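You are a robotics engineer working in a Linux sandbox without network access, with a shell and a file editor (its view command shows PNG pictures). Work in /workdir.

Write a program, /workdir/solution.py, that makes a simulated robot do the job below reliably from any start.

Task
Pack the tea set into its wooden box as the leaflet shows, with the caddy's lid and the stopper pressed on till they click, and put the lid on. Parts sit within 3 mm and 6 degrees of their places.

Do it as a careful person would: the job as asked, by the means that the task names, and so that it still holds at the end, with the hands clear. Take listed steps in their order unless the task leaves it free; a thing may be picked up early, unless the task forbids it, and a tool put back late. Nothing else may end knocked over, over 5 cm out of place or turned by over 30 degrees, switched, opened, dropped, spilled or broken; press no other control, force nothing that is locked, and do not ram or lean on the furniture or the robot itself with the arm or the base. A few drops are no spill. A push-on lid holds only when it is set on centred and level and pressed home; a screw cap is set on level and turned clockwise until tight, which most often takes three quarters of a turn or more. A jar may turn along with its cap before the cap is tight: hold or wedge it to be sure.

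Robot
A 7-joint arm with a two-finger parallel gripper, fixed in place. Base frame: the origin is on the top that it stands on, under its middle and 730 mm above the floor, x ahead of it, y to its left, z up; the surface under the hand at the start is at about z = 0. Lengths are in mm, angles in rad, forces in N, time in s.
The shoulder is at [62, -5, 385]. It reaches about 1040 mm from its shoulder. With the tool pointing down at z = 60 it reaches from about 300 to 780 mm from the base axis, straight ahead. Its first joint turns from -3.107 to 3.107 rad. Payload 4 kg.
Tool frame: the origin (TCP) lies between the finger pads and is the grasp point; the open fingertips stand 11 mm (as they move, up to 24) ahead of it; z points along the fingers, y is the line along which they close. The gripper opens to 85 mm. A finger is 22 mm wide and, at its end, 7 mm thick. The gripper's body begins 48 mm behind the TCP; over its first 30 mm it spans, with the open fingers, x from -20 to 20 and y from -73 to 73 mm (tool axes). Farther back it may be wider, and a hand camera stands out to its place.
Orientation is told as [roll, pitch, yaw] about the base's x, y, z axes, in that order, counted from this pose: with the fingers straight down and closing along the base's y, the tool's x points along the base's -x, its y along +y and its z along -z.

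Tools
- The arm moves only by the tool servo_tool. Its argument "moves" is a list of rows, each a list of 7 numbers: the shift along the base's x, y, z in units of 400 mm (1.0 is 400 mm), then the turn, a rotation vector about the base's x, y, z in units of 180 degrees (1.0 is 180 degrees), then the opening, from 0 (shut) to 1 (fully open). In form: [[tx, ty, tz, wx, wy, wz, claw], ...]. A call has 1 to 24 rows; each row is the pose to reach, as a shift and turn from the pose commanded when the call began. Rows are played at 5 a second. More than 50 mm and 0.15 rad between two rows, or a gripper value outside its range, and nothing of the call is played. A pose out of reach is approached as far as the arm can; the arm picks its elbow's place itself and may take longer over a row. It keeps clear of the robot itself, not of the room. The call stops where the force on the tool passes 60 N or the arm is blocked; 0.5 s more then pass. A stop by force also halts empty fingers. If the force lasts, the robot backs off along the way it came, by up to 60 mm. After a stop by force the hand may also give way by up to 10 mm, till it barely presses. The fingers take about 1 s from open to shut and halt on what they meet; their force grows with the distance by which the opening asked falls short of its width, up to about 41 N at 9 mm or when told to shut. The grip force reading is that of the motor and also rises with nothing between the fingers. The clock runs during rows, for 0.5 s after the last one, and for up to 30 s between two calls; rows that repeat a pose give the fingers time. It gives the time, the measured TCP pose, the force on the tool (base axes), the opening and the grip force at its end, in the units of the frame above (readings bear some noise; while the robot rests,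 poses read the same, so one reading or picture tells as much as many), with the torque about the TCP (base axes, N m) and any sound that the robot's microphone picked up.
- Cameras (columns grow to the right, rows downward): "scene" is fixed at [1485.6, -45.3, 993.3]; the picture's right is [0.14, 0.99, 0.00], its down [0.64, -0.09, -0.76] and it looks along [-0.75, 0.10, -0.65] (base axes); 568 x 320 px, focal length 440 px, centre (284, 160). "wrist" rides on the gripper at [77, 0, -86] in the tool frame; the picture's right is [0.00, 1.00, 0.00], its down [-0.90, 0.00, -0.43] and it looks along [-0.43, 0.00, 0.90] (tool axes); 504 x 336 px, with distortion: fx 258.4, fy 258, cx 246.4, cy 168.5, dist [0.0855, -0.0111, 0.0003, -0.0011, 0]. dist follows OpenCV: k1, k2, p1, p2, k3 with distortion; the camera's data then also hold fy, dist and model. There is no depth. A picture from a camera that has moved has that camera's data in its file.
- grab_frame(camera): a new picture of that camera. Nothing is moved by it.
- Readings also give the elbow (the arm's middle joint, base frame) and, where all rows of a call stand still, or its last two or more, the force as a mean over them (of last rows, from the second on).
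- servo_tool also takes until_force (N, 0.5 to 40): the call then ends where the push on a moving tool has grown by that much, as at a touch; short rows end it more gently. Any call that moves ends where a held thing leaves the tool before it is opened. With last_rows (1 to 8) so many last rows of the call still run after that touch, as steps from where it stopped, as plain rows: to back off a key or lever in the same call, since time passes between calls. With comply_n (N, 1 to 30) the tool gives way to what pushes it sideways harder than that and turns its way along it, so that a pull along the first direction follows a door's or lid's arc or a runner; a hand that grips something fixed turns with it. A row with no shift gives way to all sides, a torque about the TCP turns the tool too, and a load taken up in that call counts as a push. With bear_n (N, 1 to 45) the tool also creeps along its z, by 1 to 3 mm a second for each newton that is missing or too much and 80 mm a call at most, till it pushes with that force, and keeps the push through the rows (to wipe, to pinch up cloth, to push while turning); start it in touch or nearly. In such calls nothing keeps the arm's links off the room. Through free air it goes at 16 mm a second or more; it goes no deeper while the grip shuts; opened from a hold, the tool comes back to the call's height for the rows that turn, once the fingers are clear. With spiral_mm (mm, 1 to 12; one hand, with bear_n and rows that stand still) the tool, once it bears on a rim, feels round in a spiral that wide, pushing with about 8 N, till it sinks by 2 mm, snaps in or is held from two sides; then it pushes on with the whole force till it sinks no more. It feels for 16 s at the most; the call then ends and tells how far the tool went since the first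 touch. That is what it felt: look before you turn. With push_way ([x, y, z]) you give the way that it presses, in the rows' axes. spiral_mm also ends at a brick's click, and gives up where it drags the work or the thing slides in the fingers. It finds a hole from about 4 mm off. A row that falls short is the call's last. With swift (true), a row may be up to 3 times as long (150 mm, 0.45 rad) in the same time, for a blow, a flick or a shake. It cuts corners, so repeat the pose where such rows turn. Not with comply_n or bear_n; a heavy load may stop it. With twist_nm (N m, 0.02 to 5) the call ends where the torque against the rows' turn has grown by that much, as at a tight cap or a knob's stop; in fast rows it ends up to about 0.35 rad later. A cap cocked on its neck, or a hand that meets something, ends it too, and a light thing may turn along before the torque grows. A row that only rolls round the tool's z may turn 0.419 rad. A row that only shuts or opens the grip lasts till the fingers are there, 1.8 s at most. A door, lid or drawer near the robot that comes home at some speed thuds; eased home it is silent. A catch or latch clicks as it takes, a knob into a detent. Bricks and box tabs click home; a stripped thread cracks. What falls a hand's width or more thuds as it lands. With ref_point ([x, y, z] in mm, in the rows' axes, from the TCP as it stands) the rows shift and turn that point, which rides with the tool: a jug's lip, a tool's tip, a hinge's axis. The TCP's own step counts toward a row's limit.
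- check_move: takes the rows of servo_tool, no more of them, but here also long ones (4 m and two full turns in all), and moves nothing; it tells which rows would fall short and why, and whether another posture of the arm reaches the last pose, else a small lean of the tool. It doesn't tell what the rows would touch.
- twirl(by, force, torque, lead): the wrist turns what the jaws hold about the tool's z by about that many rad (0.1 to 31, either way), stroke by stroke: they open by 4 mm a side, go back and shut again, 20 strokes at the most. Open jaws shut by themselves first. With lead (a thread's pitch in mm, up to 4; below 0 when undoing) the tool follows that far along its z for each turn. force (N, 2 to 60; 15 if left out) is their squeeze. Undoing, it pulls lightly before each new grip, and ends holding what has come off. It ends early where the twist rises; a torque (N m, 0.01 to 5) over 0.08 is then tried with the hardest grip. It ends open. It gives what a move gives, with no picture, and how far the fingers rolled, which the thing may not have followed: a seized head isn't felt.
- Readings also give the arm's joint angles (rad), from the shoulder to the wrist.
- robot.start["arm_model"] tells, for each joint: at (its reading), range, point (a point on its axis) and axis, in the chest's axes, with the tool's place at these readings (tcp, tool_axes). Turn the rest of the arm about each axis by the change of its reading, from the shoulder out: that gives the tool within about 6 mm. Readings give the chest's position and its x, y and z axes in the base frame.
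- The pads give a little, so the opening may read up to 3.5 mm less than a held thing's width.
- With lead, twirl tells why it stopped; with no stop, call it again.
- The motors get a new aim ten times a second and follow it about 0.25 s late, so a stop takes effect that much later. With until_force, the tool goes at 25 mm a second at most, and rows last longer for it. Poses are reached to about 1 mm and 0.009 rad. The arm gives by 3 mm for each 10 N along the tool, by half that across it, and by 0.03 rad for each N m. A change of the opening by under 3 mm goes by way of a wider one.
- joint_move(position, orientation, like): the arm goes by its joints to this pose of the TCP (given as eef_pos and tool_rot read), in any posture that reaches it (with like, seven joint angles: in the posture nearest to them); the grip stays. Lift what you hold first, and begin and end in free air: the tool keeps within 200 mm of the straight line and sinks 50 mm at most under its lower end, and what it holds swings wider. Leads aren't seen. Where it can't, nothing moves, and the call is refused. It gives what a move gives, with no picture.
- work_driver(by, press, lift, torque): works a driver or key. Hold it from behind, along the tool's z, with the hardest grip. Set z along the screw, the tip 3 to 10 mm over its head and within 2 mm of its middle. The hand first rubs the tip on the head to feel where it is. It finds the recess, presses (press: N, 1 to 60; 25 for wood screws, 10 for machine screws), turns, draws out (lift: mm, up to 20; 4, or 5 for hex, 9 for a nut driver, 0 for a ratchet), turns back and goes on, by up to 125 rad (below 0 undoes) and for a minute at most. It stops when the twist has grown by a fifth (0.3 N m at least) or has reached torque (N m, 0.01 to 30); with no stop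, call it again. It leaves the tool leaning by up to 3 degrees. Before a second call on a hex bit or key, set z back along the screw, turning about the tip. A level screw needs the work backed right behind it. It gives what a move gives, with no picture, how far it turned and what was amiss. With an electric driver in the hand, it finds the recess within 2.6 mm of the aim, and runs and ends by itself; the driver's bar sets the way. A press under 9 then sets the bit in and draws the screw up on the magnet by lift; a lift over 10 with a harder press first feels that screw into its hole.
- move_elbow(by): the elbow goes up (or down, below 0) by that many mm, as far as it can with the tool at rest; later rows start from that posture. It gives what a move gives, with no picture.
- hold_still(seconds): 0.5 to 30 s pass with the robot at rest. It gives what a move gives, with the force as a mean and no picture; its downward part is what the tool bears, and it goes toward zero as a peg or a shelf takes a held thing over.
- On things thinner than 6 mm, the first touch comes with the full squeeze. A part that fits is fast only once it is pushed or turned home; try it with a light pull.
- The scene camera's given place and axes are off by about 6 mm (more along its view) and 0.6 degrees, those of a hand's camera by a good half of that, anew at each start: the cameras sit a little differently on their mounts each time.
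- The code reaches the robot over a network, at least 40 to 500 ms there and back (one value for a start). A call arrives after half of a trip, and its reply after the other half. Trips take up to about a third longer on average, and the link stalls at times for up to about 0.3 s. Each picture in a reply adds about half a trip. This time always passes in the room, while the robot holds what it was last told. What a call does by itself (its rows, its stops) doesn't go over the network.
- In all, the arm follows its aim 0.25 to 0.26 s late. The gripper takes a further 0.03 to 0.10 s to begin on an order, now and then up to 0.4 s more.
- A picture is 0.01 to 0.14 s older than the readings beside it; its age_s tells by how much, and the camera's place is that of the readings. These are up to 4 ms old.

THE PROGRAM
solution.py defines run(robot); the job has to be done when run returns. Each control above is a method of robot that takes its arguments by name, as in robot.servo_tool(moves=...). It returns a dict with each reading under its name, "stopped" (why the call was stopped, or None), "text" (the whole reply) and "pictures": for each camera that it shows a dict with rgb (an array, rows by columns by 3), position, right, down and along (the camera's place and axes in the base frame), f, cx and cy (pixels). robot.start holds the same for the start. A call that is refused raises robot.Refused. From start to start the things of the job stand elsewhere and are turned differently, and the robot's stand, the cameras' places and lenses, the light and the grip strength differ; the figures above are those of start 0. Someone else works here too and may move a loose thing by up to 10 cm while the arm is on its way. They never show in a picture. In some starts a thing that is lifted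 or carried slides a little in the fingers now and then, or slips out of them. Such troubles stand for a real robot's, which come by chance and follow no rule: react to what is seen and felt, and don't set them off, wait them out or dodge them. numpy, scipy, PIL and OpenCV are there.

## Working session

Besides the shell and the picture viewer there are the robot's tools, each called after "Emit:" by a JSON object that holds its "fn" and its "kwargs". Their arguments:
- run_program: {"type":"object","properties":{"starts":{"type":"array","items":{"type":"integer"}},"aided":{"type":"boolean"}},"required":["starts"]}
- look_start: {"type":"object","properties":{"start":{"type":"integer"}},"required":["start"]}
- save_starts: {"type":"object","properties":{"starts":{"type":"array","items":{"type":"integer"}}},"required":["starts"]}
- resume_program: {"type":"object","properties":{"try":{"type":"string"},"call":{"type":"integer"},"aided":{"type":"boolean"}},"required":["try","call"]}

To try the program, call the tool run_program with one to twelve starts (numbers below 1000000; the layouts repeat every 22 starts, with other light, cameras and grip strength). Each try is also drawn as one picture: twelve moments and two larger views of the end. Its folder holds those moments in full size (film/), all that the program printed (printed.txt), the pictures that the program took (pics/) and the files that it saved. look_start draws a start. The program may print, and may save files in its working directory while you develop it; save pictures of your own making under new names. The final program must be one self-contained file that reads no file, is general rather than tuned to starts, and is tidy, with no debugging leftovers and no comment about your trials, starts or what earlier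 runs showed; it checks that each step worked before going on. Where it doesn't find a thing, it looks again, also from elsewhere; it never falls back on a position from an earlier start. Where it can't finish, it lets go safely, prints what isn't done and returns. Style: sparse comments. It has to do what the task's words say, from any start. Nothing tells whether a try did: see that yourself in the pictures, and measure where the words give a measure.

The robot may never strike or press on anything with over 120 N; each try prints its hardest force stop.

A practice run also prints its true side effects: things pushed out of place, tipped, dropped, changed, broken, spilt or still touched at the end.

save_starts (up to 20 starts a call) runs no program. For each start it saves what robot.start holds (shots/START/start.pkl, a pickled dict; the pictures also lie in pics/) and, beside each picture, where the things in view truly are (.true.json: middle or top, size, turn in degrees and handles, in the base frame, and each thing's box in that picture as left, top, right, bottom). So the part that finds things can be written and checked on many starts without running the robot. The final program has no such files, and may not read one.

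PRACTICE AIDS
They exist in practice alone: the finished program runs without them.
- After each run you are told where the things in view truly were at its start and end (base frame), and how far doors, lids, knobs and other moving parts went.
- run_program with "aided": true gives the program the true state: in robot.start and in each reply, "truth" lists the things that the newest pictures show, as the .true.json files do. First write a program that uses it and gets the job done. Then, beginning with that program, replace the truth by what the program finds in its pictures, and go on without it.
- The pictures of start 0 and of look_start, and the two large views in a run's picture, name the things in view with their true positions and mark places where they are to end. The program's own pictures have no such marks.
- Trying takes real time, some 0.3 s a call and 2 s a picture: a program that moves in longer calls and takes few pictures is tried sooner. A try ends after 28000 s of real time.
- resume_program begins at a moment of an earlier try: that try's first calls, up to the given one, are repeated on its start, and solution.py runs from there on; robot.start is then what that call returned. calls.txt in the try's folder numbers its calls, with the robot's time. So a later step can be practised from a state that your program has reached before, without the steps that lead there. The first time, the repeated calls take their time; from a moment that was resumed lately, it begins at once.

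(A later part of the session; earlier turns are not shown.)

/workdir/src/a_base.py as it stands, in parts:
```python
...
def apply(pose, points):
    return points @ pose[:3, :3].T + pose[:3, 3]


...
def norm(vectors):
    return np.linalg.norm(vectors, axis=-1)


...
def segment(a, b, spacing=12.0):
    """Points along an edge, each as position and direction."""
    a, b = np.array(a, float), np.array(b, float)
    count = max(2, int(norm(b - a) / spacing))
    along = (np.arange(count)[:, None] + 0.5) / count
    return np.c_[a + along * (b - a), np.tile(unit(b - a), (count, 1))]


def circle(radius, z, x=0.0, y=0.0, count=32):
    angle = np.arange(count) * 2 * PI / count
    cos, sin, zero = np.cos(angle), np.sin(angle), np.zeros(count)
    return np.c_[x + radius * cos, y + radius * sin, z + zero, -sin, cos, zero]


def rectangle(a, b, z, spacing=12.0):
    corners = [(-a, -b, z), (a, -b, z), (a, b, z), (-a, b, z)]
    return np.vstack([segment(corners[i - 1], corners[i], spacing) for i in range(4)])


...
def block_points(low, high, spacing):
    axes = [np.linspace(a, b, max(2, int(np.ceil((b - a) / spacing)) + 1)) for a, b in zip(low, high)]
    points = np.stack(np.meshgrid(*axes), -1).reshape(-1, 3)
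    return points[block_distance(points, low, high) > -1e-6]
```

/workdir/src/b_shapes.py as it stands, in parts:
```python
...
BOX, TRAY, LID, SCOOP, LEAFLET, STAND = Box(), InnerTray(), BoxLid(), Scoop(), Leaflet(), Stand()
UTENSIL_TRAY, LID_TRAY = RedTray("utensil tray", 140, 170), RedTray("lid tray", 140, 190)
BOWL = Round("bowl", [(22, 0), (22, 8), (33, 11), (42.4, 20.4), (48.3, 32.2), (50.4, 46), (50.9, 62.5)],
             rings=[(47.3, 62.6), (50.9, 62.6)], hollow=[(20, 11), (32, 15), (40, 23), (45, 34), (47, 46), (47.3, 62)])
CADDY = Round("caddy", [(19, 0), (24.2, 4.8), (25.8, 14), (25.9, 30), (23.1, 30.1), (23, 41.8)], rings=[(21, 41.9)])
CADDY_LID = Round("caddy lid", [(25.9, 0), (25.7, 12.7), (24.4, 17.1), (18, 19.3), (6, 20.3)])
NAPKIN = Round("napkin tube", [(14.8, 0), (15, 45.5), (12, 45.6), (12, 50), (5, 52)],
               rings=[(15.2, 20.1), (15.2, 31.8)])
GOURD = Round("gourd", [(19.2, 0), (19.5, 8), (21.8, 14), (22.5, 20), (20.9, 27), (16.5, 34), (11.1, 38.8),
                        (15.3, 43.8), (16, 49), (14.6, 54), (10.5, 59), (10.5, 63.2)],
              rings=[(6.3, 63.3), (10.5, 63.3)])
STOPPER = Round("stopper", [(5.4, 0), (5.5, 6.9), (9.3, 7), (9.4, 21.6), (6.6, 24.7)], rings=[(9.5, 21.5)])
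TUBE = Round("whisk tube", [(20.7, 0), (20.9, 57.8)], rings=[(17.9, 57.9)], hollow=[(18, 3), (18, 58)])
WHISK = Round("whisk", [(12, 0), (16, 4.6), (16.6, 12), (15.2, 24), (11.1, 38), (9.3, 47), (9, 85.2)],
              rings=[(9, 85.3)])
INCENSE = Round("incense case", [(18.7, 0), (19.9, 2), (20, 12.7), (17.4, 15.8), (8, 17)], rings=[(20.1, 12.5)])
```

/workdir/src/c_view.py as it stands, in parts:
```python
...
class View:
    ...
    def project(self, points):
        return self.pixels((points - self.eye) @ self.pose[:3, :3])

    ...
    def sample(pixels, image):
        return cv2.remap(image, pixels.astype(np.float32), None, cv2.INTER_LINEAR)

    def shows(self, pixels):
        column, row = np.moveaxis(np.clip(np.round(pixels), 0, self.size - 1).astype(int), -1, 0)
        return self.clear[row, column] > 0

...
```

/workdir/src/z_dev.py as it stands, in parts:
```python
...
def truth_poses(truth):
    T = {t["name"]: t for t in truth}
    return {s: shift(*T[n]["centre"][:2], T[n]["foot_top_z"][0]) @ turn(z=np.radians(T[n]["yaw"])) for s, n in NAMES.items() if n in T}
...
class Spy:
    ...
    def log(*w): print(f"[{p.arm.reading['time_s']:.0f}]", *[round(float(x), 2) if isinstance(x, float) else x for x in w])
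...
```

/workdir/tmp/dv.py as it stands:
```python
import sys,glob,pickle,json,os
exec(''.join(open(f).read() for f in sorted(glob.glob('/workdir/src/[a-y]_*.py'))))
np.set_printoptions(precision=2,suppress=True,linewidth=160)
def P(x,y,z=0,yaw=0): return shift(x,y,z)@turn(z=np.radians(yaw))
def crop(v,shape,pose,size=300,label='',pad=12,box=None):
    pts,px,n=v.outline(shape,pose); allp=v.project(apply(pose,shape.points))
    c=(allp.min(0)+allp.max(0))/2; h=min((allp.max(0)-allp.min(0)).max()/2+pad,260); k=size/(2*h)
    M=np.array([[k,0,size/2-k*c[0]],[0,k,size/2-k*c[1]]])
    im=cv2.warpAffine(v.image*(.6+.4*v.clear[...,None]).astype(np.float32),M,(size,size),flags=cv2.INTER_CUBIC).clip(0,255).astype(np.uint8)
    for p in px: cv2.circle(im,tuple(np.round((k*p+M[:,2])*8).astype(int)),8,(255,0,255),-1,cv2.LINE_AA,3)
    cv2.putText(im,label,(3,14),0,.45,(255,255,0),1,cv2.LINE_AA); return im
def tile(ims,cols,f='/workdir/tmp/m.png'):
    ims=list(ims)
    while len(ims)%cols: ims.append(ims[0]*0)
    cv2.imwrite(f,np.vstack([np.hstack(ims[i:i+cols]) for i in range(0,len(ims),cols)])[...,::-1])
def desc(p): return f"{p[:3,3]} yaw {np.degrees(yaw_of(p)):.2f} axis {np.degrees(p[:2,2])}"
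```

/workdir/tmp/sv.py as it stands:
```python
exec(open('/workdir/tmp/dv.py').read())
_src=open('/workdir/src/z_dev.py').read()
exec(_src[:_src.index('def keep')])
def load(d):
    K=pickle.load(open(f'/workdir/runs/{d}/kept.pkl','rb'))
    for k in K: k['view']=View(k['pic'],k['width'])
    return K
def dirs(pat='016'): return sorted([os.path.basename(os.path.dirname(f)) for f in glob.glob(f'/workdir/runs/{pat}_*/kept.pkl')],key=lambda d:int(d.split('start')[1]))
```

View /workdir/tmp/m.png

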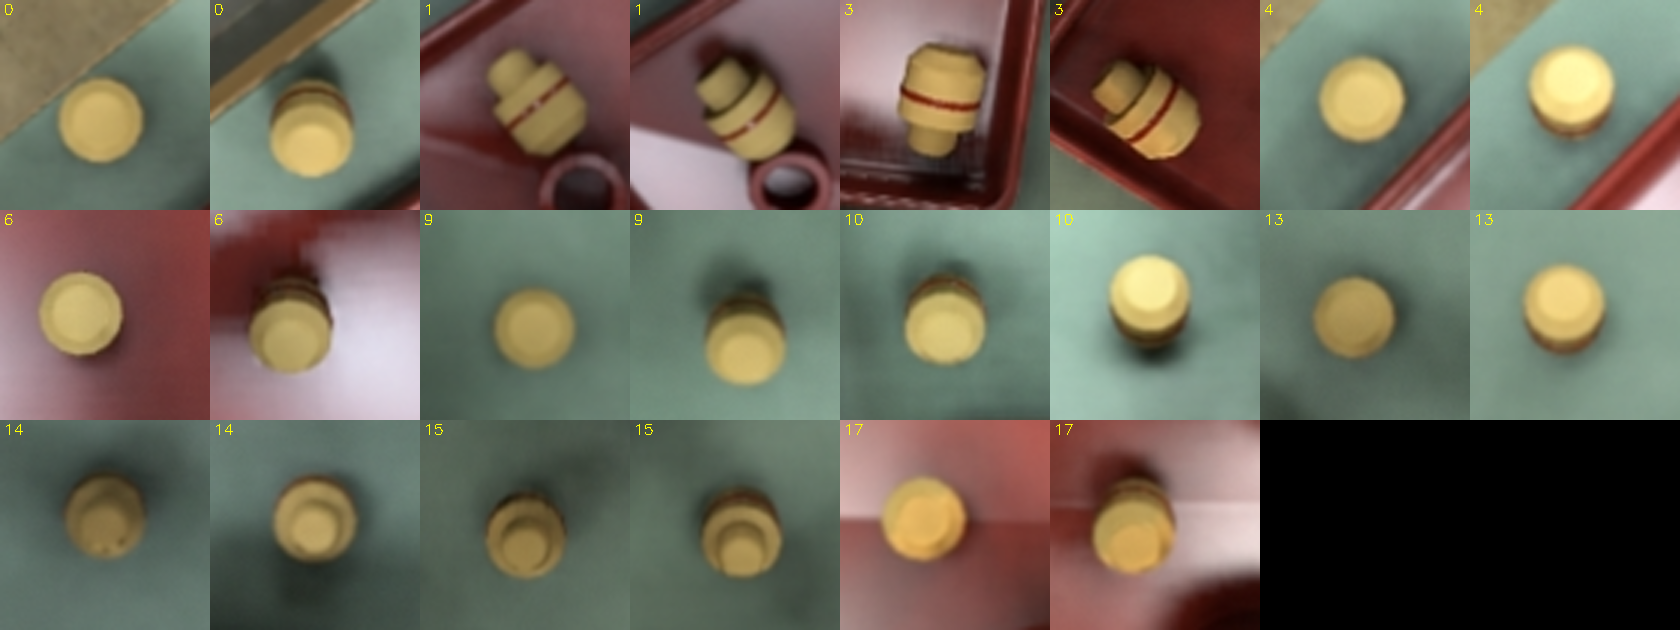

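Emit:
{"fn": "run_program", "kwargs": {"starts": [2,5,7,8,11,12,16,18,19,20,21], "aided": true}}

```text
start 2: the program ran to its end; ended at 88 s after 69 calls; force stops 0; side effects: none; picture: runs/017_start2/film.png
truly, at the start (base frame, mm): wooden tea set box middle [350.0, 149.0, 67.0], turned 138.0 degrees; black lacquer caddy middle [475.0, 232.0, 21.0], turned -83.0 degrees; blue and white napkin tube middle [880.0, -22.0, 26.0], turned 62.0 degrees; pale inner tray middle [266.0, 505.0, 17.0], turned 132.0 degrees; green sweets gourd middle [530.0, 289.0, 32.0], turned 38.0 degrees; brown whisk tube middle [714.0, 93.0, 33.0], turned 44.0 degrees; travel tea bowl middle [663.0, -87.0, 35.0], turned 171.0 degrees; small bamboo whisk middle [658.0, 64.0, 47.0], turned -18.0 degrees; bamboo tea scoop middle [539.0, -91.0, 17.0], turned 135.0 degrees; wooden box lid middle [125.0, 380.0, 21.0], turned 132.0 degrees; yellow incense case middle [604.0, 13.0, 13.0], turned -48.0 degrees; black caddy lid middle [537.0, -16.0, 14.0], turned -53.0 degrees; straw stopper middle [450.0, -21.0, 17.0], turned -171.0 degrees; red utensil tray middle [631.0, 2.0, 7.0], turned 135.0 degrees
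truly, at the end (base frame, mm): wooden tea set box middle [350.0, 149.0, 67.0], turned 138.0 degrees; black lacquer caddy middle [475.0, 232.0, 21.0], turned -83.0 degrees; blue and white napkin tube middle [880.0, -22.0, 26.0], turned 62.0 degrees; pale inner tray middle [266.0, 505.0, 17.0], turned 132.0 degrees; green sweets gourd middle [530.0, 289.0, 32.0], turned 38.0 degrees; brown whisk tube middle [714.0, 93.0, 33.0], turned 44.0 degrees; travel tea bowl middle [663.0, -87.0, 35.0], turned 171.0 degrees; small bamboo whisk middle [658.0, 64.0, 47.0], turned -18.0 degrees; bamboo tea scoop middle [539.0, -91.0, 17.0], turned 135.0 degrees; wooden box lid middle [125.0, 380.0, 21.0], turned 132.0 degrees; yellow incense case middle [604.0, 13.0, 13.0], turned -48.0 degrees; black caddy lid middle [537.0, -16.0, 14.0], turned -53.0 degrees; straw stopper middle [450.0, -21.0, 17.0], turned -171.0 degrees; tea set leaflet middle [335.0, -212.0, 133.0], turned 142.0 degrees; red utensil tray middle [631.0, 2.0, 7.0], turned 135.0 degrees
[ 0.04  0.47 -0.64  1.39  0.28  1.37  2.46] True [ 0.42  0.23 -0.02  1.7   0.01  0.92  0.  ]
[82] route refused

start 5: the program ran to its end; ended at 75 s after 67 calls; force stops 0; side effects: none; picture: runs/017_start5/film.png
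truly, at the start (base frame, mm): wooden tea set box middle [452.0, 109.0, 67.0], turned 142.0 degrees; black lacquer caddy middle [648.0, -80.0, 25.0], turned 135.0 degrees; blue and white napkin tube middle [648.0, 120.0, 26.0], turned -137.0 degrees; pale inner tray middle [330.0, 438.0, 17.0], turned 137.0 degrees; green sweets gourd middle [580.0, 227.0, 32.0], turned -52.0 degrees; brown whisk tube middle [690.0, 179.0, 29.0], turned 12.0 degrees; travel tea bowl middle [726.0, -136.0, 35.0], turned 135.0 degrees; small bamboo whisk middle [834.0, -181.0, 43.0], turned -155.0 degrees; bamboo tea scoop middle [610.0, -162.0, 17.0], turned 135.0 degrees; wooden box lid middle [203.0, 300.0, 21.0], turned 137.0 degrees; yellow incense case middle [673.0, 8.0, 13.0], turned 135.0 degrees; black caddy lid middle [583.0, -45.0, 14.0], turned 149.0 degrees; straw stopper middle [871.0, 45.0, 13.0], turned -98.0 degrees; red lid tray middle [262.0, 365.0, 7.0], turned 137.0 degrees; tea set leaflet middle [370.0, -223.0, 133.0], turned 139.0 degrees; red utensil tray middle [701.0, -69.0, 7.0], turned 135.0 degrees
truly, at the end (base frame, mm): wooden tea set box middle [452.0, 109.0, 67.0], turned 142.0 degrees; black lacquer caddy middle [648.0, -80.0, 25.0], turned 135.0 degrees; blue and white napkin tube middle [648.0, 120.0, 26.0], turned -137.0 degrees; pale inner tray middle [330.0, 438.0, 17.0], turned 137.0 degrees; green sweets gourd middle [580.0, 227.0, 32.0], turned -52.0 degrees; brown whisk tube middle [690.0, 179.0, 29.0], turned 12.0 degrees; travel tea bowl middle [726.0, -136.0, 35.0], turned 135.0 degrees; small bamboo whisk middle [834.0, -181.0, 43.0], turned -155.0 degrees; bamboo tea scoop middle [610.0, -162.0, 17.0], turned 135.0 degrees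; wooden box lid middle [203.0, 300.0, 21.0], turned 137.0 degrees; yellow incense case middle [673.0, 8.0, 13.0], turned 135.0 degrees; black caddy lid middle [583.0, -45.0, 14.0], turned 149.0 degrees; tea set leaflet middle [370.0, -223.0, 133.0], turned 139.0 degrees; red utensil tray middle [701.0, -69.0, 7.0], turned 135.0 degrees
[-0.31  0.33 -0.89  1.64  0.27  1.29  2.52] True [ 0.35  0.22 -0.    1.7  -0.01  0.91  0.01]

start 7: the program ran to its end; ended at 112 s after 70 calls; force stops 0; side effects: none; picture: runs/017_start7/film.png
truly, at the start (base frame, mm): wooden tea set box middle [401.0, 119.0, 67.0], turned 134.0 degrees; black lacquer caddy middle [833.0, -145.0, 21.0], turned -114.0 degrees; blue and white napkin tube middle [596.0, 197.0, 26.0], turned 71.0 degrees; pale inner tray middle [296.0, 463.0, 17.0], turned 131.0 degrees; green sweets gourd middle [769.0, 52.0, 36.0], turned 5.0 degrees; brown whisk tube middle [646.0, 92.0, 33.0], turned -156.0 degrees; travel tea bowl middle [691.0, -101.0, 35.0], turned 135.0 degrees; small bamboo whisk middle [486.0, 373.0, 43.0], turned 94.0 degrees; bamboo tea scoop middle [575.0, -126.0, 17.0], turned 135.0 degrees; wooden box lid middle [155.0, 339.0, 21.0], turned 131.0 degrees; yellow incense case middle [543.0, 163.0, 9.0], turned 158.0 degrees; black caddy lid middle [564.0, 5.0, 14.0], turned 135.0 degrees; straw stopper middle [510.0, 273.0, 13.0], turned -45.0 degrees; red lid tray middle [221.0, 397.0, 7.0], turned 131.0 degrees
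truly, at the end (base frame, mm): wooden tea set box middle [322.0, 111.0, 67.0], turned 133.0 degrees; black lacquer caddy middle [833.0, -145.0, 21.0], turned -114.0 degrees; blue and white napkin tube middle [596.0, 197.0, 26.0], turned 71.0 degrees; pale inner tray middle [296.0, 463.0, 17.0], turned 131.0 degrees; green sweets gourd middle [769.0, 52.0, 36.0], turned 5.0 degrees; brown whisk tube middle [646.0, 92.0, 33.0], turned -156.0 degrees; travel tea bowl middle [691.0, -101.0, 35.0], turned 135.0 degrees; small bamboo whisk middle [486.0, 373.0, 43.0], turned 94.0 degrees; bamboo tea scoop middle [575.0, -126.0, 17.0], turned 135.0 degrees; wooden box lid middle [155.0, 339.0, 21.0], turned 131.0 degrees; yellow incense case middle [543.0, 163.0, 9.0], turned 158.0 degrees; black caddy lid middle [564.0, 5.0, 14.0], turned 135.0 degrees; straw stopper middle [510.0, 273.0, 13.0], turned -45.0 degrees; tea set leaflet middle [400.0, -278.0, 133.0], turned 133.0 degrees; red utensil tray middle [666.0, -34.0, 7.0], turned 135.0 degrees
truly, parts that move: red gift box inner wall turns from 90 (shut) to 0 (open) degrees: 0 at the start, 0 to 0 on the way, 0 at the end
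[ 1.2   0.33 -0.1   1.51  0.03  1.3   1.84] True [ 1.28  0.22  0.01  1.7  -0.01  0.91  0.02]
[91] route refused

start 8: the program ran to its end; ended at 107 s after 67 calls; force stops 0; side effects: none; picture: runs/017_start8/film.png
truly, at the start (base frame, mm): wooden tea set box middle [332.0, 181.0, 67.0], turned 133.0 degrees; black lacquer caddy middle [648.0, 185.0, 25.0], turned -7.0 degrees; blue and white napkin tube middle [762.0, 84.0, 30.0], turned 173.0 degrees; pale inner tray middle [241.0, 535.0, 17.0], turned 135.0 degrees; green sweets gourd middle [437.0, 339.0, 32.0], turned -130.0 degrees; brown whisk tube middle [632.0, -25.0, 33.0], turned 3.0 degrees; travel tea bowl middle [791.0, -91.0, 31.0], turned -17.0 degrees; small bamboo whisk middle [529.0, 329.0, 43.0], turned -17.0 degrees; bamboo tea scoop middle [504.0, -55.0, 17.0], turned 135.0 degrees; wooden box lid middle [109.0, 402.0, 21.0], turned 135.0 degrees; yellow incense case middle [582.0, 105.0, 13.0], turned 75.0 degrees; black caddy lid middle [547.0, 21.0, 14.0], turned 111.0 degrees; straw stopper middle [460.0, 422.0, 13.0], turned 155.0 degrees; red utensil tray middle [595.0, 37.0, 7.0], turned 135.0 degrees; tea set leaflet middle [331.0, -201.0, 133.0], turned 135.0 degrees
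truly, at the end (base frame, mm): wooden tea set box middle [332.0, 181.0, 67.0], turned 133.0 degrees; black lacquer caddy middle [648.0, 185.0, 25.0], turned -7.0 degrees; blue and white napkin tube middle [762.0, 84.0, 30.0], turned 173.0 degrees; pale inner tray middle [241.0, 535.0, 17.0], turned 135.0 degrees; green sweets gourd middle [437.0, 339.0, 32.0], turned -130.0 degrees; brown whisk tube middle [632.0, -25.0, 33.0], turned 3.0 degrees; travel tea bowl middle [791.0, -91.0, 31.0], turned -17.0 degrees; small bamboo whisk middle [529.0, 329.0, 43.0], turned -17.0 degrees; wooden box lid middle [109.0, 402.0, 21.0], turned 135.0 degrees; yellow incense case middle [582.0, 105.0, 13.0], turned 75.0 degrees; black caddy lid middle [547.0, 21.0, 14.0], turned 111.0 degrees; straw stopper middle [460.0, 422.0, 13.0], turned 155.0 degrees; tea set leaflet middle [331.0, -201.0, 133.0], turned 135.0 degrees; red utensil tray middle [595.0, 37.0, 7.0], turned 135.0 degrees
[-0.63  0.59 -1.39  1.61  0.59  1.44  2.33] True [ 0.18  0.23 -0.04  1.7   0.01  0.91  0.  ]

start 11: the program ran to its end; ended at 109 s after 70 calls; force stops 0; side effects: none; picture: runs/017_start11/film.png
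truly, at the start (base frame, mm): wooden tea set box middle [373.0, 154.0, 67.0], turned 144.0 degrees; black lacquer caddy middle [737.0, -134.0, 21.0], turned 93.0 degrees; blue and white napkin tube middle [708.0, 53.0, 30.0], turned 104.0 degrees; pale inner tray middle [258.0, 492.0, 17.0], turned 128.0 degrees; green sweets gourd middle [566.0, 207.0, 32.0], turned -35.0 degrees; brown whisk tube middle [788.0, 4.0, 33.0], turned 17.0 degrees; travel tea bowl middle [656.0, -66.0, 35.0], turned 135.0 degrees; small bamboo whisk middle [535.0, 325.0, 43.0], turned 160.0 degrees; bamboo tea scoop middle [539.0, -91.0, 17.0], turned 135.0 degrees; wooden box lid middle [110.0, 375.0, 21.0], turned 128.0 degrees; yellow incense case middle [591.0, 288.0, 9.0], turned -92.0 degrees; black caddy lid middle [589.0, 33.0, 14.0], turned -106.0 degrees; straw stopper middle [414.0, 356.0, 13.0], turned -15.0 degrees; red utensil tray middle [631.0, 2.0, 7.0], turned 135.0 degrees
truly, at the end (base frame, mm): wooden tea set box middle [373.0, 154.0, 67.0], turned 144.0 degrees; black lacquer caddy middle [737.0, -134.0, 21.0], turned 93.0 degrees; blue and white napkin tube middle [708.0, 53.0, 30.0], turned 104.0 degrees; pale inner tray middle [258.0, 492.0, 17.0], turned 128.0 degrees; green sweets gourd middle [566.0, 207.0, 32.0], turned -35.0 degrees; brown whisk tube middle [788.0, 4.0, 33.0], turned 17.0 degrees; travel tea bowl middle [656.0, -66.0, 35.0], turned 135.0 degrees; small bamboo whisk middle [535.0, 325.0, 43.0], turned 160.0 degrees; bamboo tea scoop middle [539.0, -91.0, 17.0], turned 135.0 degrees; wooden box lid middle [110.0, 375.0, 21.0], turned 128.0 degrees; yellow incense case middle [591.0, 288.0, 9.0], turned -92.0 degrees; black caddy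 lid middle [589.0, 33.0, 14.0], turned -106.0 degrees; straw stopper middle [414.0, 356.0, 13.0], turned -15.0 degrees; tea set leaflet middle [349.0, -226.0, 133.0], turned 140.0 degrees; red utensil tray middle [631.0, 2.0, 7.0], turned 135.0 degrees
[ 0.04  0.46 -0.65  1.41  0.28  1.36  2.44] True [ 0.42  0.23 -0.04  1.7   0.01  0.91  0.  ]
[89] route refused

start 12: the program ran to its end; ended at 79 s after 67 calls; force stops 0; side effects: none; picture: runs/017_start12/film.png
truly, at the start (base frame, mm): wooden tea set box middle [328.0, 203.0, 67.0], turned -128.0 degrees; black lacquer caddy middle [582.0, 272.0, 21.0], turned -179.0 degrees; blue and white napkin tube middle [495.0, 328.0, 26.0], turned 41.0 degrees; pale inner tray middle [208.0, 547.0, 17.0], turned 135.0 degrees; green sweets gourd middle [423.0, 381.0, 32.0], turned 167.0 degrees; brown whisk tube middle [716.0, 114.0, 33.0], turned 78.0 degrees; travel tea bowl middle [780.0, -62.0, 31.0], turned 133.0 degrees; small bamboo whisk middle [434.0, 102.0, 43.0], turned 59.0 degrees; bamboo tea scoop middle [504.0, -55.0, 17.0], turned 135.0 degrees; wooden box lid middle [75.0, 413.0, 21.0], turned 135.0 degrees; yellow incense case middle [593.0, 101.0, 13.0], turned -110.0 degrees; black caddy lid middle [493.0, 76.0, 14.0], turned 135.0 degrees; straw stopper middle [521.0, -16.0, 17.0], turned -66.0 degrees; red utensil tray middle [595.0, 37.0, 7.0], turned 135.0 degrees
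truly, at the end (base frame, mm): wooden tea set box middle [328.0, 203.0, 67.0], turned -128.0 degrees; black lacquer caddy middle [582.0, 272.0, 21.0], turned -179.0 degrees; blue and white napkin tube middle [495.0, 328.0, 26.0], turned 41.0 degrees; pale inner tray middle [208.0, 547.0, 17.0], turned 135.0 degrees; green sweets gourd middle [423.0, 381.0, 32.0], turned 167.0 degrees; brown whisk tube middle [716.0, 114.0, 33.0], turned 78.0 degrees; travel tea bowl middle [780.0, -62.0, 31.0], turned 133.0 degrees; small bamboo whisk middle [434.0, 102.0, 43.0], turned 59.0 degrees; bamboo tea scoop middle [504.0, -55.0, 17.0], turned 135.0 degrees; wooden box lid middle [75.0, 413.0, 21.0], turned 135.0 degrees; yellow incense case middle [593.0, 101.0, 13.0], turned -110.0 degrees; black caddy lid middle [493.0, 76.0, 14.0], turned 135.0 degrees; straw stopper middle [521.0, -16.0, 17.0], turned -66.0 degrees; tea set leaflet middle [334.0, -186.0, 133.0], turned 131.0 degrees; red utensil tray middle [595.0, 37.0, 7.0], turned 135.0 degrees
[-0.15  0.56 -0.83  1.32  0.41  1.42  2.49] True [ 0.28  0.23 -0.04  1.7   0.    0.92  0.  ]

start 16: the program ran to its end; ended at 92 s after 70 calls; force stops 0; side effects: none; picture: runs/017_start16/film.png
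truly, at the start (base frame, mm): wooden tea set box middle [333.0, 115.0, 67.0], turned 136.0 degrees; black lacquer caddy middle [495.0, -37.0, 25.0], turned 168.0 degrees; blue and white napkin tube middle [402.0, -103.0, 26.0], turned 119.0 degrees; pale inner tray middle [222.0, 474.0, 17.0], turned 136.0 degrees; green sweets gourd middle [686.0, 61.0, 36.0], turned 138.0 degrees; brown whisk tube middle [741.0, -128.0, 29.0], turned -110.0 degrees; travel tea bowl middle [620.0, -101.0, 35.0], turned 135.0 degrees; small bamboo whisk middle [500.0, 148.0, 43.0], turned 132.0 degrees; bamboo tea scoop middle [504.0, -126.0, 17.0], turned 135.0 degrees; wooden box lid middle [92.0, 338.0, 21.0], turned 136.0 degrees; yellow incense case middle [468.0, 311.0, 9.0], turned 179.0 degrees; black caddy lid middle [542.0, 62.0, 14.0], turned -111.0 degrees; straw stopper middle [502.0, 213.0, 13.0], turned -55.0 degrees; red lid tray middle [153.0, 401.0, 7.0], turned 136.0 degrees
truly, at the end (base frame, mm): wooden tea set box middle [333.0, 115.0, 67.0], turned 136.0 degrees; black lacquer caddy middle [495.0, -37.0, 25.0], turned 168.0 degrees; blue and white napkin tube middle [402.0, -103.0, 26.0], turned 119.0 degrees; pale inner tray middle [222.0, 474.0, 17.0], turned 136.0 degrees; green sweets gourd middle [686.0, 61.0, 36.0], turned 138.0 degrees; brown whisk tube middle [741.0, -128.0, 29.0], turned -110.0 degrees; travel tea bowl middle [620.0, -101.0, 35.0], turned 135.0 degrees; small bamboo whisk middle [500.0, 148.0, 43.0], turned 132.0 degrees; bamboo tea scoop middle [504.0, -126.0, 17.0], turned 135.0 degrees; wooden box lid middle [92.0, 338.0, 21.0], turned 136.0 degrees; yellow incense case middle [468.0, 311.0, 9.0], turned 179.0 degrees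; black caddy lid middle [542.0, 62.0, 14.0], turned -111.0 degrees; straw stopper middle [502.0, 213.0, 13.0], turned -55.0 degrees; tea set leaflet middle [296.0, -242.0, 133.0], turned 148.0 degrees; red utensil tray middle [595.0, -34.0, 7.0], turned 135.0 degrees
[ 0.94  0.5  -0.16  1.24  0.08  1.4   2.05] True [ 1.02  0.22 -0.01  1.7   0.    0.91  0.  ]
[76] route refused

start 18: the program ran to its end; ended at 106 s after 67 calls; force stops 0; side effects: none; picture: runs/017_start18/film.png
truly, at the start (base frame, mm): wooden tea set box middle [328.0, 172.0, 67.0], turned 137.0 degrees; black lacquer caddy middle [510.0, 42.0, 25.0], turned -14.0 degrees; blue and white napkin tube middle [679.0, 129.0, 30.0], turned 30.0 degrees; pale inner tray middle [223.0, 541.0, 17.0], turned 136.0 degrees; green sweets gourd middle [453.0, 255.0, 32.0], turned -134.0 degrees; brown whisk tube middle [727.0, -119.0, 29.0], turned 74.0 degrees; travel tea bowl middle [620.0, -30.0, 35.0], turned 135.0 degrees; small bamboo whisk middle [487.0, 321.0, 43.0], turned 31.0 degrees; bamboo tea scoop middle [504.0, -55.0, 17.0], turned 135.0 degrees; wooden box lid middle [93.0, 406.0, 21.0], turned 136.0 degrees; yellow incense case middle [548.0, 249.0, 9.0], turned 135.0 degrees; black caddy lid middle [384.0, 370.0, 10.0], turned 8.0 degrees; straw stopper middle [713.0, 185.0, 13.0], turned -55.0 degrees; red lid tray middle [154.0, 469.0, 7.0], turned 136.0 degrees
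truly, at the end (base frame, mm): wooden tea set box middle [328.0, 172.0, 67.0], turned 137.0 degrees; black lacquer caddy middle [510.0, 42.0, 25.0], turned -14.0 degrees; blue and white napkin tube middle [679.0, 129.0, 30.0], turned 30.0 degrees; pale inner tray middle [223.0, 541.0, 17.0], turned 136.0 degrees; green sweets gourd middle [453.0, 255.0, 32.0], turned -134.0 degrees; brown whisk tube middle [727.0, -119.0, 29.0], turned 74.0 degrees; travel tea bowl middle [620.0, -30.0, 35.0], turned 135.0 degrees; small bamboo whisk middle [487.0, 321.0, 43.0], turned 31.0 degrees; bamboo tea scoop middle [504.0, -55.0, 17.0], turned 135.0 degrees; wooden box lid middle [93.0, 406.0, 21.0], turned 136.0 degrees; yellow incense case middle [548.0, 249.0, 9.0], turned 135.0 degrees; black caddy lid middle [384.0, 370.0, 10.0], turned 8.0 degrees; straw stopper middle [713.0, 185.0, 13.0], turned -55.0 degrees; tea set leaflet middle [316.0, -185.0, 133.0], turned 131.0 degrees; red utensil tray middle [595.0, 37.0, 7.0], turned 135.0 degrees
truly, parts that move: red gift box inner wall turns from 90 (shut) to 0 (open) degrees: 0 at the start, 0 to 0 on the way, 0 at the end
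[ 1.2   0.51  0.07  1.23 -0.03  1.41  2.01] True [ 1.15  0.23 -0.01  1.69  0.01  0.92  0.  ]

start 19: the program ran to its end; ended at 87 s after 69 calls; force stops 0; side effects: none; picture: runs/017_start19/film.png
truly, at the start (base frame, mm): wooden tea set box middle [393.0, 67.0, 67.0], turned 59.0 degrees; black lacquer caddy middle [578.0, -80.0, 25.0], turned 135.0 degrees; blue and white napkin tube middle [633.0, -230.0, 30.0], turned 141.0 degrees; pale inner tray middle [267.0, 418.0, 17.0], turned 133.0 degrees; green sweets gourd middle [596.0, 187.0, 32.0], turned -76.0 degrees; brown whisk tube middle [831.0, -176.0, 29.0], turned 93.0 degrees; travel tea bowl middle [656.0, -136.0, 35.0], turned 135.0 degrees; small bamboo whisk middle [807.0, -61.0, 47.0], turned -57.0 degrees; bamboo tea scoop middle [539.0, -161.0, 17.0], turned 135.0 degrees; wooden box lid middle [130.0, 290.0, 21.0], turned 133.0 degrees; yellow incense case middle [643.0, 11.0, 13.0], turned -168.0 degrees; black caddy lid middle [485.0, 252.0, 10.0], turned 37.0 degrees; straw stopper middle [472.0, -76.0, 17.0], turned -15.0 degrees
truly, at the end (base frame, mm): wooden tea set box middle [393.0, 67.0, 67.0], turned 59.0 degrees; black lacquer caddy middle [578.0, -80.0, 25.0], turned 135.0 degrees; blue and white napkin tube middle [633.0, -230.0, 30.0], turned 141.0 degrees; pale inner tray middle [267.0, 418.0, 17.0], turned 133.0 degrees; green sweets gourd middle [596.0, 187.0, 32.0], turned -76.0 degrees; brown whisk tube middle [831.0, -176.0, 29.0], turned 93.0 degrees; travel tea bowl middle [656.0, -136.0, 35.0], turned 135.0 degrees; small bamboo whisk middle [807.0, -61.0, 47.0], turned -57.0 degrees; bamboo tea scoop middle [539.0, -161.0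, 17.0], turned 135.0 degrees; wooden box lid middle [130.0, 290.0, 21.0], turned 133.0 degrees; yellow incense case middle [643.0, 11.0, 13.0], turned -168.0 degrees; black caddy lid middle [485.0, 252.0, 10.0], turned 37.0 degrees; straw stopper middle [472.0, -76.0, 17.0], turned -15.0 degrees; tea set leaflet middle [363.0, -279.0, 133.0], turned 133.0 degrees; red utensil tray middle [631.0, -69.0, 7.0], turned 135.0 degrees
[-0.22  0.25 -0.82  1.71  0.19  1.26  2.49] True [ 0.4   0.23 -0.05  1.7   0.01  0.91 -0.01]
[80] route refused

start 20: the program ran to its end; ended at 98 s after 68 calls; force stops 0; side effects: none; picture: runs/017_start20/film.png
truly, at the start (base frame, mm): wooden tea set box middle [352.0, 143.0, 67.0], turned 136.0 degrees; black lacquer caddy middle [576.0, 70.0, 25.0], turned 28.0 degrees; blue and white napkin tube middle [616.0, 125.0, 30.0], turned -120.0 degrees; pale inner tray middle [277.0, 482.0, 17.0], turned 131.0 degrees; green sweets gourd middle [573.0, -35.0, 36.0], turned 159.0 degrees; brown whisk tube middle [766.0, 133.0, 29.0], turned 43.0 degrees; travel tea bowl middle [723.0, -71.0, 35.0], turned -64.0 degrees; small bamboo whisk middle [775.0, 10.0, 47.0], turned -41.0 degrees; bamboo tea scoop middle [540.0, -97.0, 17.0], turned 134.0 degrees; wooden box lid middle [135.0, 358.0, 21.0], turned 131.0 degrees; yellow incense case middle [527.0, 173.0, 9.0], turned 141.0 degrees; black caddy lid middle [499.0, 248.0, 10.0], turned -157.0 degrees; straw stopper middle [634.0, 246.0, 13.0], turned -175.0 degrees; red lid tray middle [202.0, 416.0, 7.0], turned 131.0 degrees
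truly, at the end (base frame, mm): wooden tea set box middle [352.0, 143.0, 67.0], turned 136.0 degrees; black lacquer caddy middle [576.0, 70.0, 25.0], turned 28.0 degrees; blue and white napkin tube middle [616.0, 125.0, 30.0], turned -120.0 degrees; pale inner tray middle [277.0, 482.0, 17.0], turned 131.0 degrees; green sweets gourd middle [573.0, -35.0, 36.0], turned 159.0 degrees; brown whisk tube middle [766.0, 133.0, 29.0], turned 43.0 degrees; travel tea bowl middle [723.0, -71.0, 35.0], turned -64.0 degrees; small bamboo whisk middle [775.0, 10.0, 47.0], turned -41.0 degrees; bamboo tea scoop middle [540.0, -97.0, 17.0], turned 134.0 degrees; wooden box lid middle [135.0, 358.0, 21.0], turned 131.0 degrees; yellow incense case middle [527.0, 173.0, 9.0], turned 141.0 degrees; black caddy lid middle [499.0, 248.0, 10.0], turned -157.0 degrees; straw stopper middle [634.0, 246.0, 13.0], turned -175.0 degrees; tea set leaflet middle [336.0, -212.0, 133.0], turned 134.0 degrees; red utensil tray middle [632.0, -6.0, 7.0], turned 134.0 degrees
[ 1.04  0.37 -0.12  1.46  0.04  1.32  1.98] True [ 1.14  0.23  0.03  1.7  -0.02  0.92  0.03]

start 21: the program ran to its end; ended at 99 s after 69 calls; force stops 0; side effects: none; picture: runs/017_start21/film.png
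truly, at the start (base frame, mm): wooden tea set box middle [425.0, 72.0, 67.0], turned 130.0 degrees; black lacquer caddy middle [586.0, 253.0, 21.0], turned -129.0 degrees; blue and white napkin tube middle [738.0, 22.0, 30.0], turned -85.0 degrees; pale inner tray middle [342.0, 414.0, 17.0], turned 127.0 degrees; green sweets gourd middle [506.0, 290.0, 32.0], turned 106.0 degrees; brown whisk tube middle [848.0, -155.0, 29.0], turned 40.0 degrees; travel tea bowl middle [726.0, -136.0, 35.0], turned 135.0 degrees; small bamboo whisk middle [634.0, 192.0, 43.0], turned 178.0 degrees; bamboo tea scoop middle [610.0, -161.0, 17.0], turned 135.0 degrees; wooden box lid middle [191.0, 302.0, 21.0], turned 127.0 degrees; yellow incense case middle [561.0, 170.0, 9.0], turned -40.0 degrees; black caddy lid middle [599.0, -30.0, 14.0], turned 135.0 degrees; straw stopper middle [863.0, -52.0, 17.0], turned 161.0 degrees; red lid tray middle [261.0, 355.0, 7.0], turned 127.0 degrees
truly, at the end (base frame, mm): wooden tea set box middle [425.0, 72.0, 67.0], turned 130.0 degrees; black lacquer caddy middle [586.0, 253.0, 21.0], turned -129.0 degrees; blue and white napkin tube middle [738.0, 22.0, 30.0], turned -85.0 degrees; pale inner tray middle [342.0, 414.0, 17.0], turned 127.0 degrees; green sweets gourd middle [506.0, 290.0, 32.0], turned 106.0 degrees; brown whisk tube middle [848.0, -155.0, 29.0], turned 40.0 degrees; travel tea bowl middle [726.0, -136.0, 35.0], turned 135.0 degrees; small bamboo whisk middle [634.0, 192.0, 43.0], turned 178.0 degrees; bamboo tea scoop middle [610.0, -161.0, 17.0], turned 135.0 degrees; wooden box lid middle [191.0, 302.0, 21.0], turned 127.0 degrees; yellow incense case middle [561.0, 170.0, 9.0], turned -40.0 degrees; black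 caddy lid middle [599.0, -30.0, 14.0], turned 135.0 degrees; straw stopper middle [863.0, -52.0, 17.0], turned 161.0 degrees; tea set leaflet middle [403.0, -269.0, 133.0], turned 145.0 degrees; red utensil tray middle [701.0, -69.0, 7.0], turned 135.0 degrees
[ 0.48  0.47 -0.26  1.31  0.12  1.37  2.41] True [ 0.68  0.23  0.05  1.7  -0.02  0.92  0.02]
[76] route refused
[80] by joints
```

```bash
cd /workdir
cat > tmp/col.py <<'E'
exec(open('/workdir/tmp/sv.py').read())
def disc(r0,r1,z,x=0,y=0): return np.vstack([circle(r,z,x,y,12)[:,:3] for r in np.linspace(r0,r1,3)])
def plate(a,b,z,x=0,y=0): return block_points((x-a,y-b,z),(x+a,y+b,z),max(a,b)/4)
PAT={'bowl in':(BOWL,disc(10,38,50)),'bowl rim':(BOWL,disc(49,49,62)),'caddy top':(CADDY,disc(0,16,42)),'caddy side':(CADDY,disc(24,24,36)),'clid':(CADDY_LID,disc(4,21,16)),
'napkin top':(NAPKIN,disc(0,10,50)),'napkin mid':(NAPKIN,disc(0,10,26)),'gourd':(GOURD,disc(10,17,22)),'stopper':(STOPPER,disc(0,5,18)),'tube':(TUBE,disc(0,15,40)),'whisk top':(WHISK,disc(0,5,85)),
'whisk low':(WHISK,disc(8,12,14)),'incense':(INCENSE,disc(0,15,14)),'lining':(BOX,plate(10,30,16,-5,-10)),'box rim':(BOX,rectangle(116,81,134)[:,:3]),'tray':(TRAY,plate(90,10,4,0,60)),'tray rim':(TRAY,rectangle(109,74,25)[:,:3]),
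'lid':(LID,plate(30,70,13,70)),'knob':(LID,disc(0,9,33)),'scoop':(SCOOP,plate(70,1,3)),'red':(UTENSIL_TRAY,rectangle(125,158,4)[:,:3]),'red rim':(UTENSIL_TRAY,rectangle(137,167,14)[:,:3]),
'leaflet':(LEAFLET,segment((150,48,250),(200,48,250))[:,:3])}
def feat(c):
    l=np.log(c+12); return np.stack([l[...,0]-l[...,1],l[...,2]-l[...,1],l.mean(-1)],-1)
S={k:[] for k in list(PAT)+['table','shirt','floor']}
for d in dirs('01[67]'):
    K=[k for k in load(d) if k['tag']=='survey']; T=truth_poses(K[-1]['truth'].values()); tabs=[]
    for k in K:
        v=k['view']; f=feat(v.image)
        m=(f[...,0]<-0.1)&(f[...,0]>-.5)&(f[...,1]>-.3)&(f[...,1]<.12)&(v.clear>0)&(f[...,2]>4)
        tab=np.median(f[m],0); tabs.append(np.r_[tab,m.mean()])
        S['table'].append(np.r_[tab,0,0,0])
        for n,(s,p) in PAT.items():
            if s not in T: continue
            w=apply(T[s],p); px=v.project(w)
            if v.shows(px).all() and norm(w[0]-v.eye)<650:
                c=np.median(v.sample(px[None],f)[0],0); S[n].append(np.r_[c,c-tab])
    tabs=np.array(tabs); print(d,np.median(tabs,0),tabs.std(0),tabs[:,3].min().round(3))
for n,a in S.items():
    if a:
        a=np.array(a); q=np.percentile(a,[10,50,90],axis=0)
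        print(f'{n:11s}',len(a),'raw',q[1,:3],(q[2]-q[0])[:3]/2,' rel',q[1,3:],(q[2]-q[0])[3:]/2)
E
python3 tmp/col.py
```

```text
016_start0 [-0.16 -0.1   5.13  0.2 ] [0.   0.   0.04 0.06] 0.114
016_start1 [-0.18 -0.06  4.98  0.22] [0.01 0.   0.05 0.06] 0.104
017_start2 [-0.17 -0.1   4.99  0.24] [0.   0.01 0.09 0.06] 0.104
016_start3 [ nan  nan  nan 0.04] [ nan  nan  nan 0.09] 0.0
016_start4 [-0.15 -0.1   5.21  0.23] [0.02 0.01 0.05 0.06] 0.109
017_start5 [-0.16 -0.11  5.02  0.23] [0.01 0.01 0.07 0.07] 0.128
016_start6 [-0.2  -0.05  5.03  0.2 ] [0.   0.   0.07 0.06] 0.072
017_start7 [-0.16 -0.16  4.92  0.22] [0.02 0.02 0.06 0.06] 0.103
017_start8 [-0.21 -0.1   5.02  0.2 ] [0.01 0.01 0.06 0.06] 0.086
016_start9 [-0.19 -0.12  4.99  0.22] [0.   0.01 0.05 0.06] 0.104
016_start10 [-0.19 -0.1   5.18  0.19] [0.03 0.03 0.12 0.09] 0.08
017_start11 [-0.22 -0.08  5.04  0.23] [0.03 0.02 0.07 0.06] 0.103
017_start12 [-0.16 -0.12  5.13  0.19] [0.   0.   0.04 0.05] 0.083
016_start13 [-0.17 -0.11  5.04  0.24] [0.   0.   0.06 0.07] 0.106
016_start14 [-0.17 -0.07  4.93  0.22] [0.01 0.01 0.04 0.05] 0.092
016_start15 [-0.15 -0.12  4.94  0.21] [0.01 0.01 0.05 0.07] 0.106
017_start16 [-0.14 -0.2   4.99  0.22] [0.01 0.01 0.07 0.06] 0.122
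016_start17 [-0.11 -0.21  4.96  0.07] [0.02 0.03 0.14 0.05] 0.012
017_start18 [-0.11 -0.16  5.18  0.08] [0.   0.01 0.14 0.04] 0.01
017_start19 [-0.16 -0.11  5.12  0.23] [0.   0.   0.07 0.06] 0.099
017_start20 [-0.22 -0.07  5.16  0.24] [0.   0.   0.07 0.06] 0.098
017_start21 [-0.17 -0.1   5.02  0.24] [0.   0.   0.03 0.06] 0.133
bowl in     37 raw [ 0.35 -0.29  5.03] [0.07 0.06 0.14]  rel [nan nan nan] [nan nan nan]
bowl rim    24 raw [ 0.18 -0.15  5.16] [0.11 0.06 0.13]  rel [nan nan nan] [nan nan nan]
caddy top   73 raw [-0.25 -0.74  5.02] [0.07 0.08 0.16]  rel [-0.09 -0.64 -0.02] [0.02 0.02 0.09]
caddy side  66 raw [ 0.09 -0.21  4.43] [0.3  0.13 0.42]  rel [ 0.25 -0.11 -0.63] [0.29 0.12 0.37]
clid        80 raw [ 0.07 -0.08  3.99] [0.06 0.06 0.24]  rel [ 0.23  0.03 -1.05] [0.03 0.04 0.22]
napkin top  57 raw [ 0.   -0.    5.53] [0.03 0.03 0.07]  rel [nan nan nan] [nan nan nan]
napkin mid  67 raw [ 0.   -0.01  5.42] [0.05 0.04 0.24]  rel [nan nan nan] [nan nan nan]
gourd       72 raw [-0.35 -0.23  4.75] [0.09 0.05 0.19]  rel [-0.2  -0.12 -0.33] [0.09 0.03 0.13]
stopper     74 raw [ 0.13 -0.43  5.24] [0.11 0.09 0.3 ]  rel [ 0.28 -0.33  0.21] [0.1  0.06 0.28]
tube        57 raw [ 0.45 -0.25  3.7 ] [0.25 0.17 0.77]  rel [nan nan nan] [nan nan nan]
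whisk top   54 raw [ 0.06 -0.29  5.39] [0.06 0.1  0.16]  rel [ 0.22 -0.18  0.36] [0.06 0.07 0.11]
whisk low   66 raw [ 0.13 -0.35  4.56] [0.12 0.07 0.25]  rel [ 0.28 -0.22 -0.44] [0.11 0.06 0.21]
incense     69 raw [ 0.07 -0.72  5.26] [0.08 0.28 0.17]  rel [ 0.25 -0.64  0.18] [0.08 0.29 0.13]
lining      46 raw [0.18 0.31 4.76] [0.05 0.07 0.17]  rel [ 0.34  0.42 -0.3 ] [0.02 0.03 0.09]
box rim     2 raw [ 0.19 -0.28  5.26] [0.02 0.   0.01]  rel [ 0.36 -0.17  0.2 ] [0.01 0.   0.01]
tray        53 raw [ 0.11 -0.19  5.31] [0.05 0.07 0.21]  rel [ 0.27 -0.09  0.23] [0.04 0.03 0.18]
tray rim    17 raw [ 0.13 -0.19  5.21] [0.05 0.06 0.26]  rel [ 0.29 -0.08  0.08] [0.05 0.03 0.27]
lid         28 raw [ 0.18 -0.27  5.28] [0.08 0.09 0.15]  rel [ 0.36 -0.18  0.17] [0.06 0.07 0.11]
knob        40 raw [ 0.02 -0.03  4.37] [0.06 0.09 0.94]  rel [ 0.21  0.07 -0.73] [0.05 0.06 0.87]
scoop       66 raw [ 0.19 -0.35  5.11] [0.19 0.12 0.43]  rel [ 0.35 -0.25  0.13] [0.19 0.11 0.45]
leaflet     3 raw [ 0.01 -0.06  5.36] [0.01 0.02 0.07]  rel [0.18 0.07 0.48] [0.01 0.02 0.02]
table       286 raw [nan nan nan] [nan nan nan]  rel [0. 0. 0.] [0. 0. 0.]
numpy/_core/fromnumeric.py:3860: RuntimeWarning: Mean of empty slice.
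  return _methods._mean(a, axis=axis, dtype=dtype,
numpy/_core/_methods.py:136: RuntimeWarning: invalid value encountered in divide
  ret = um.true_divide(
```

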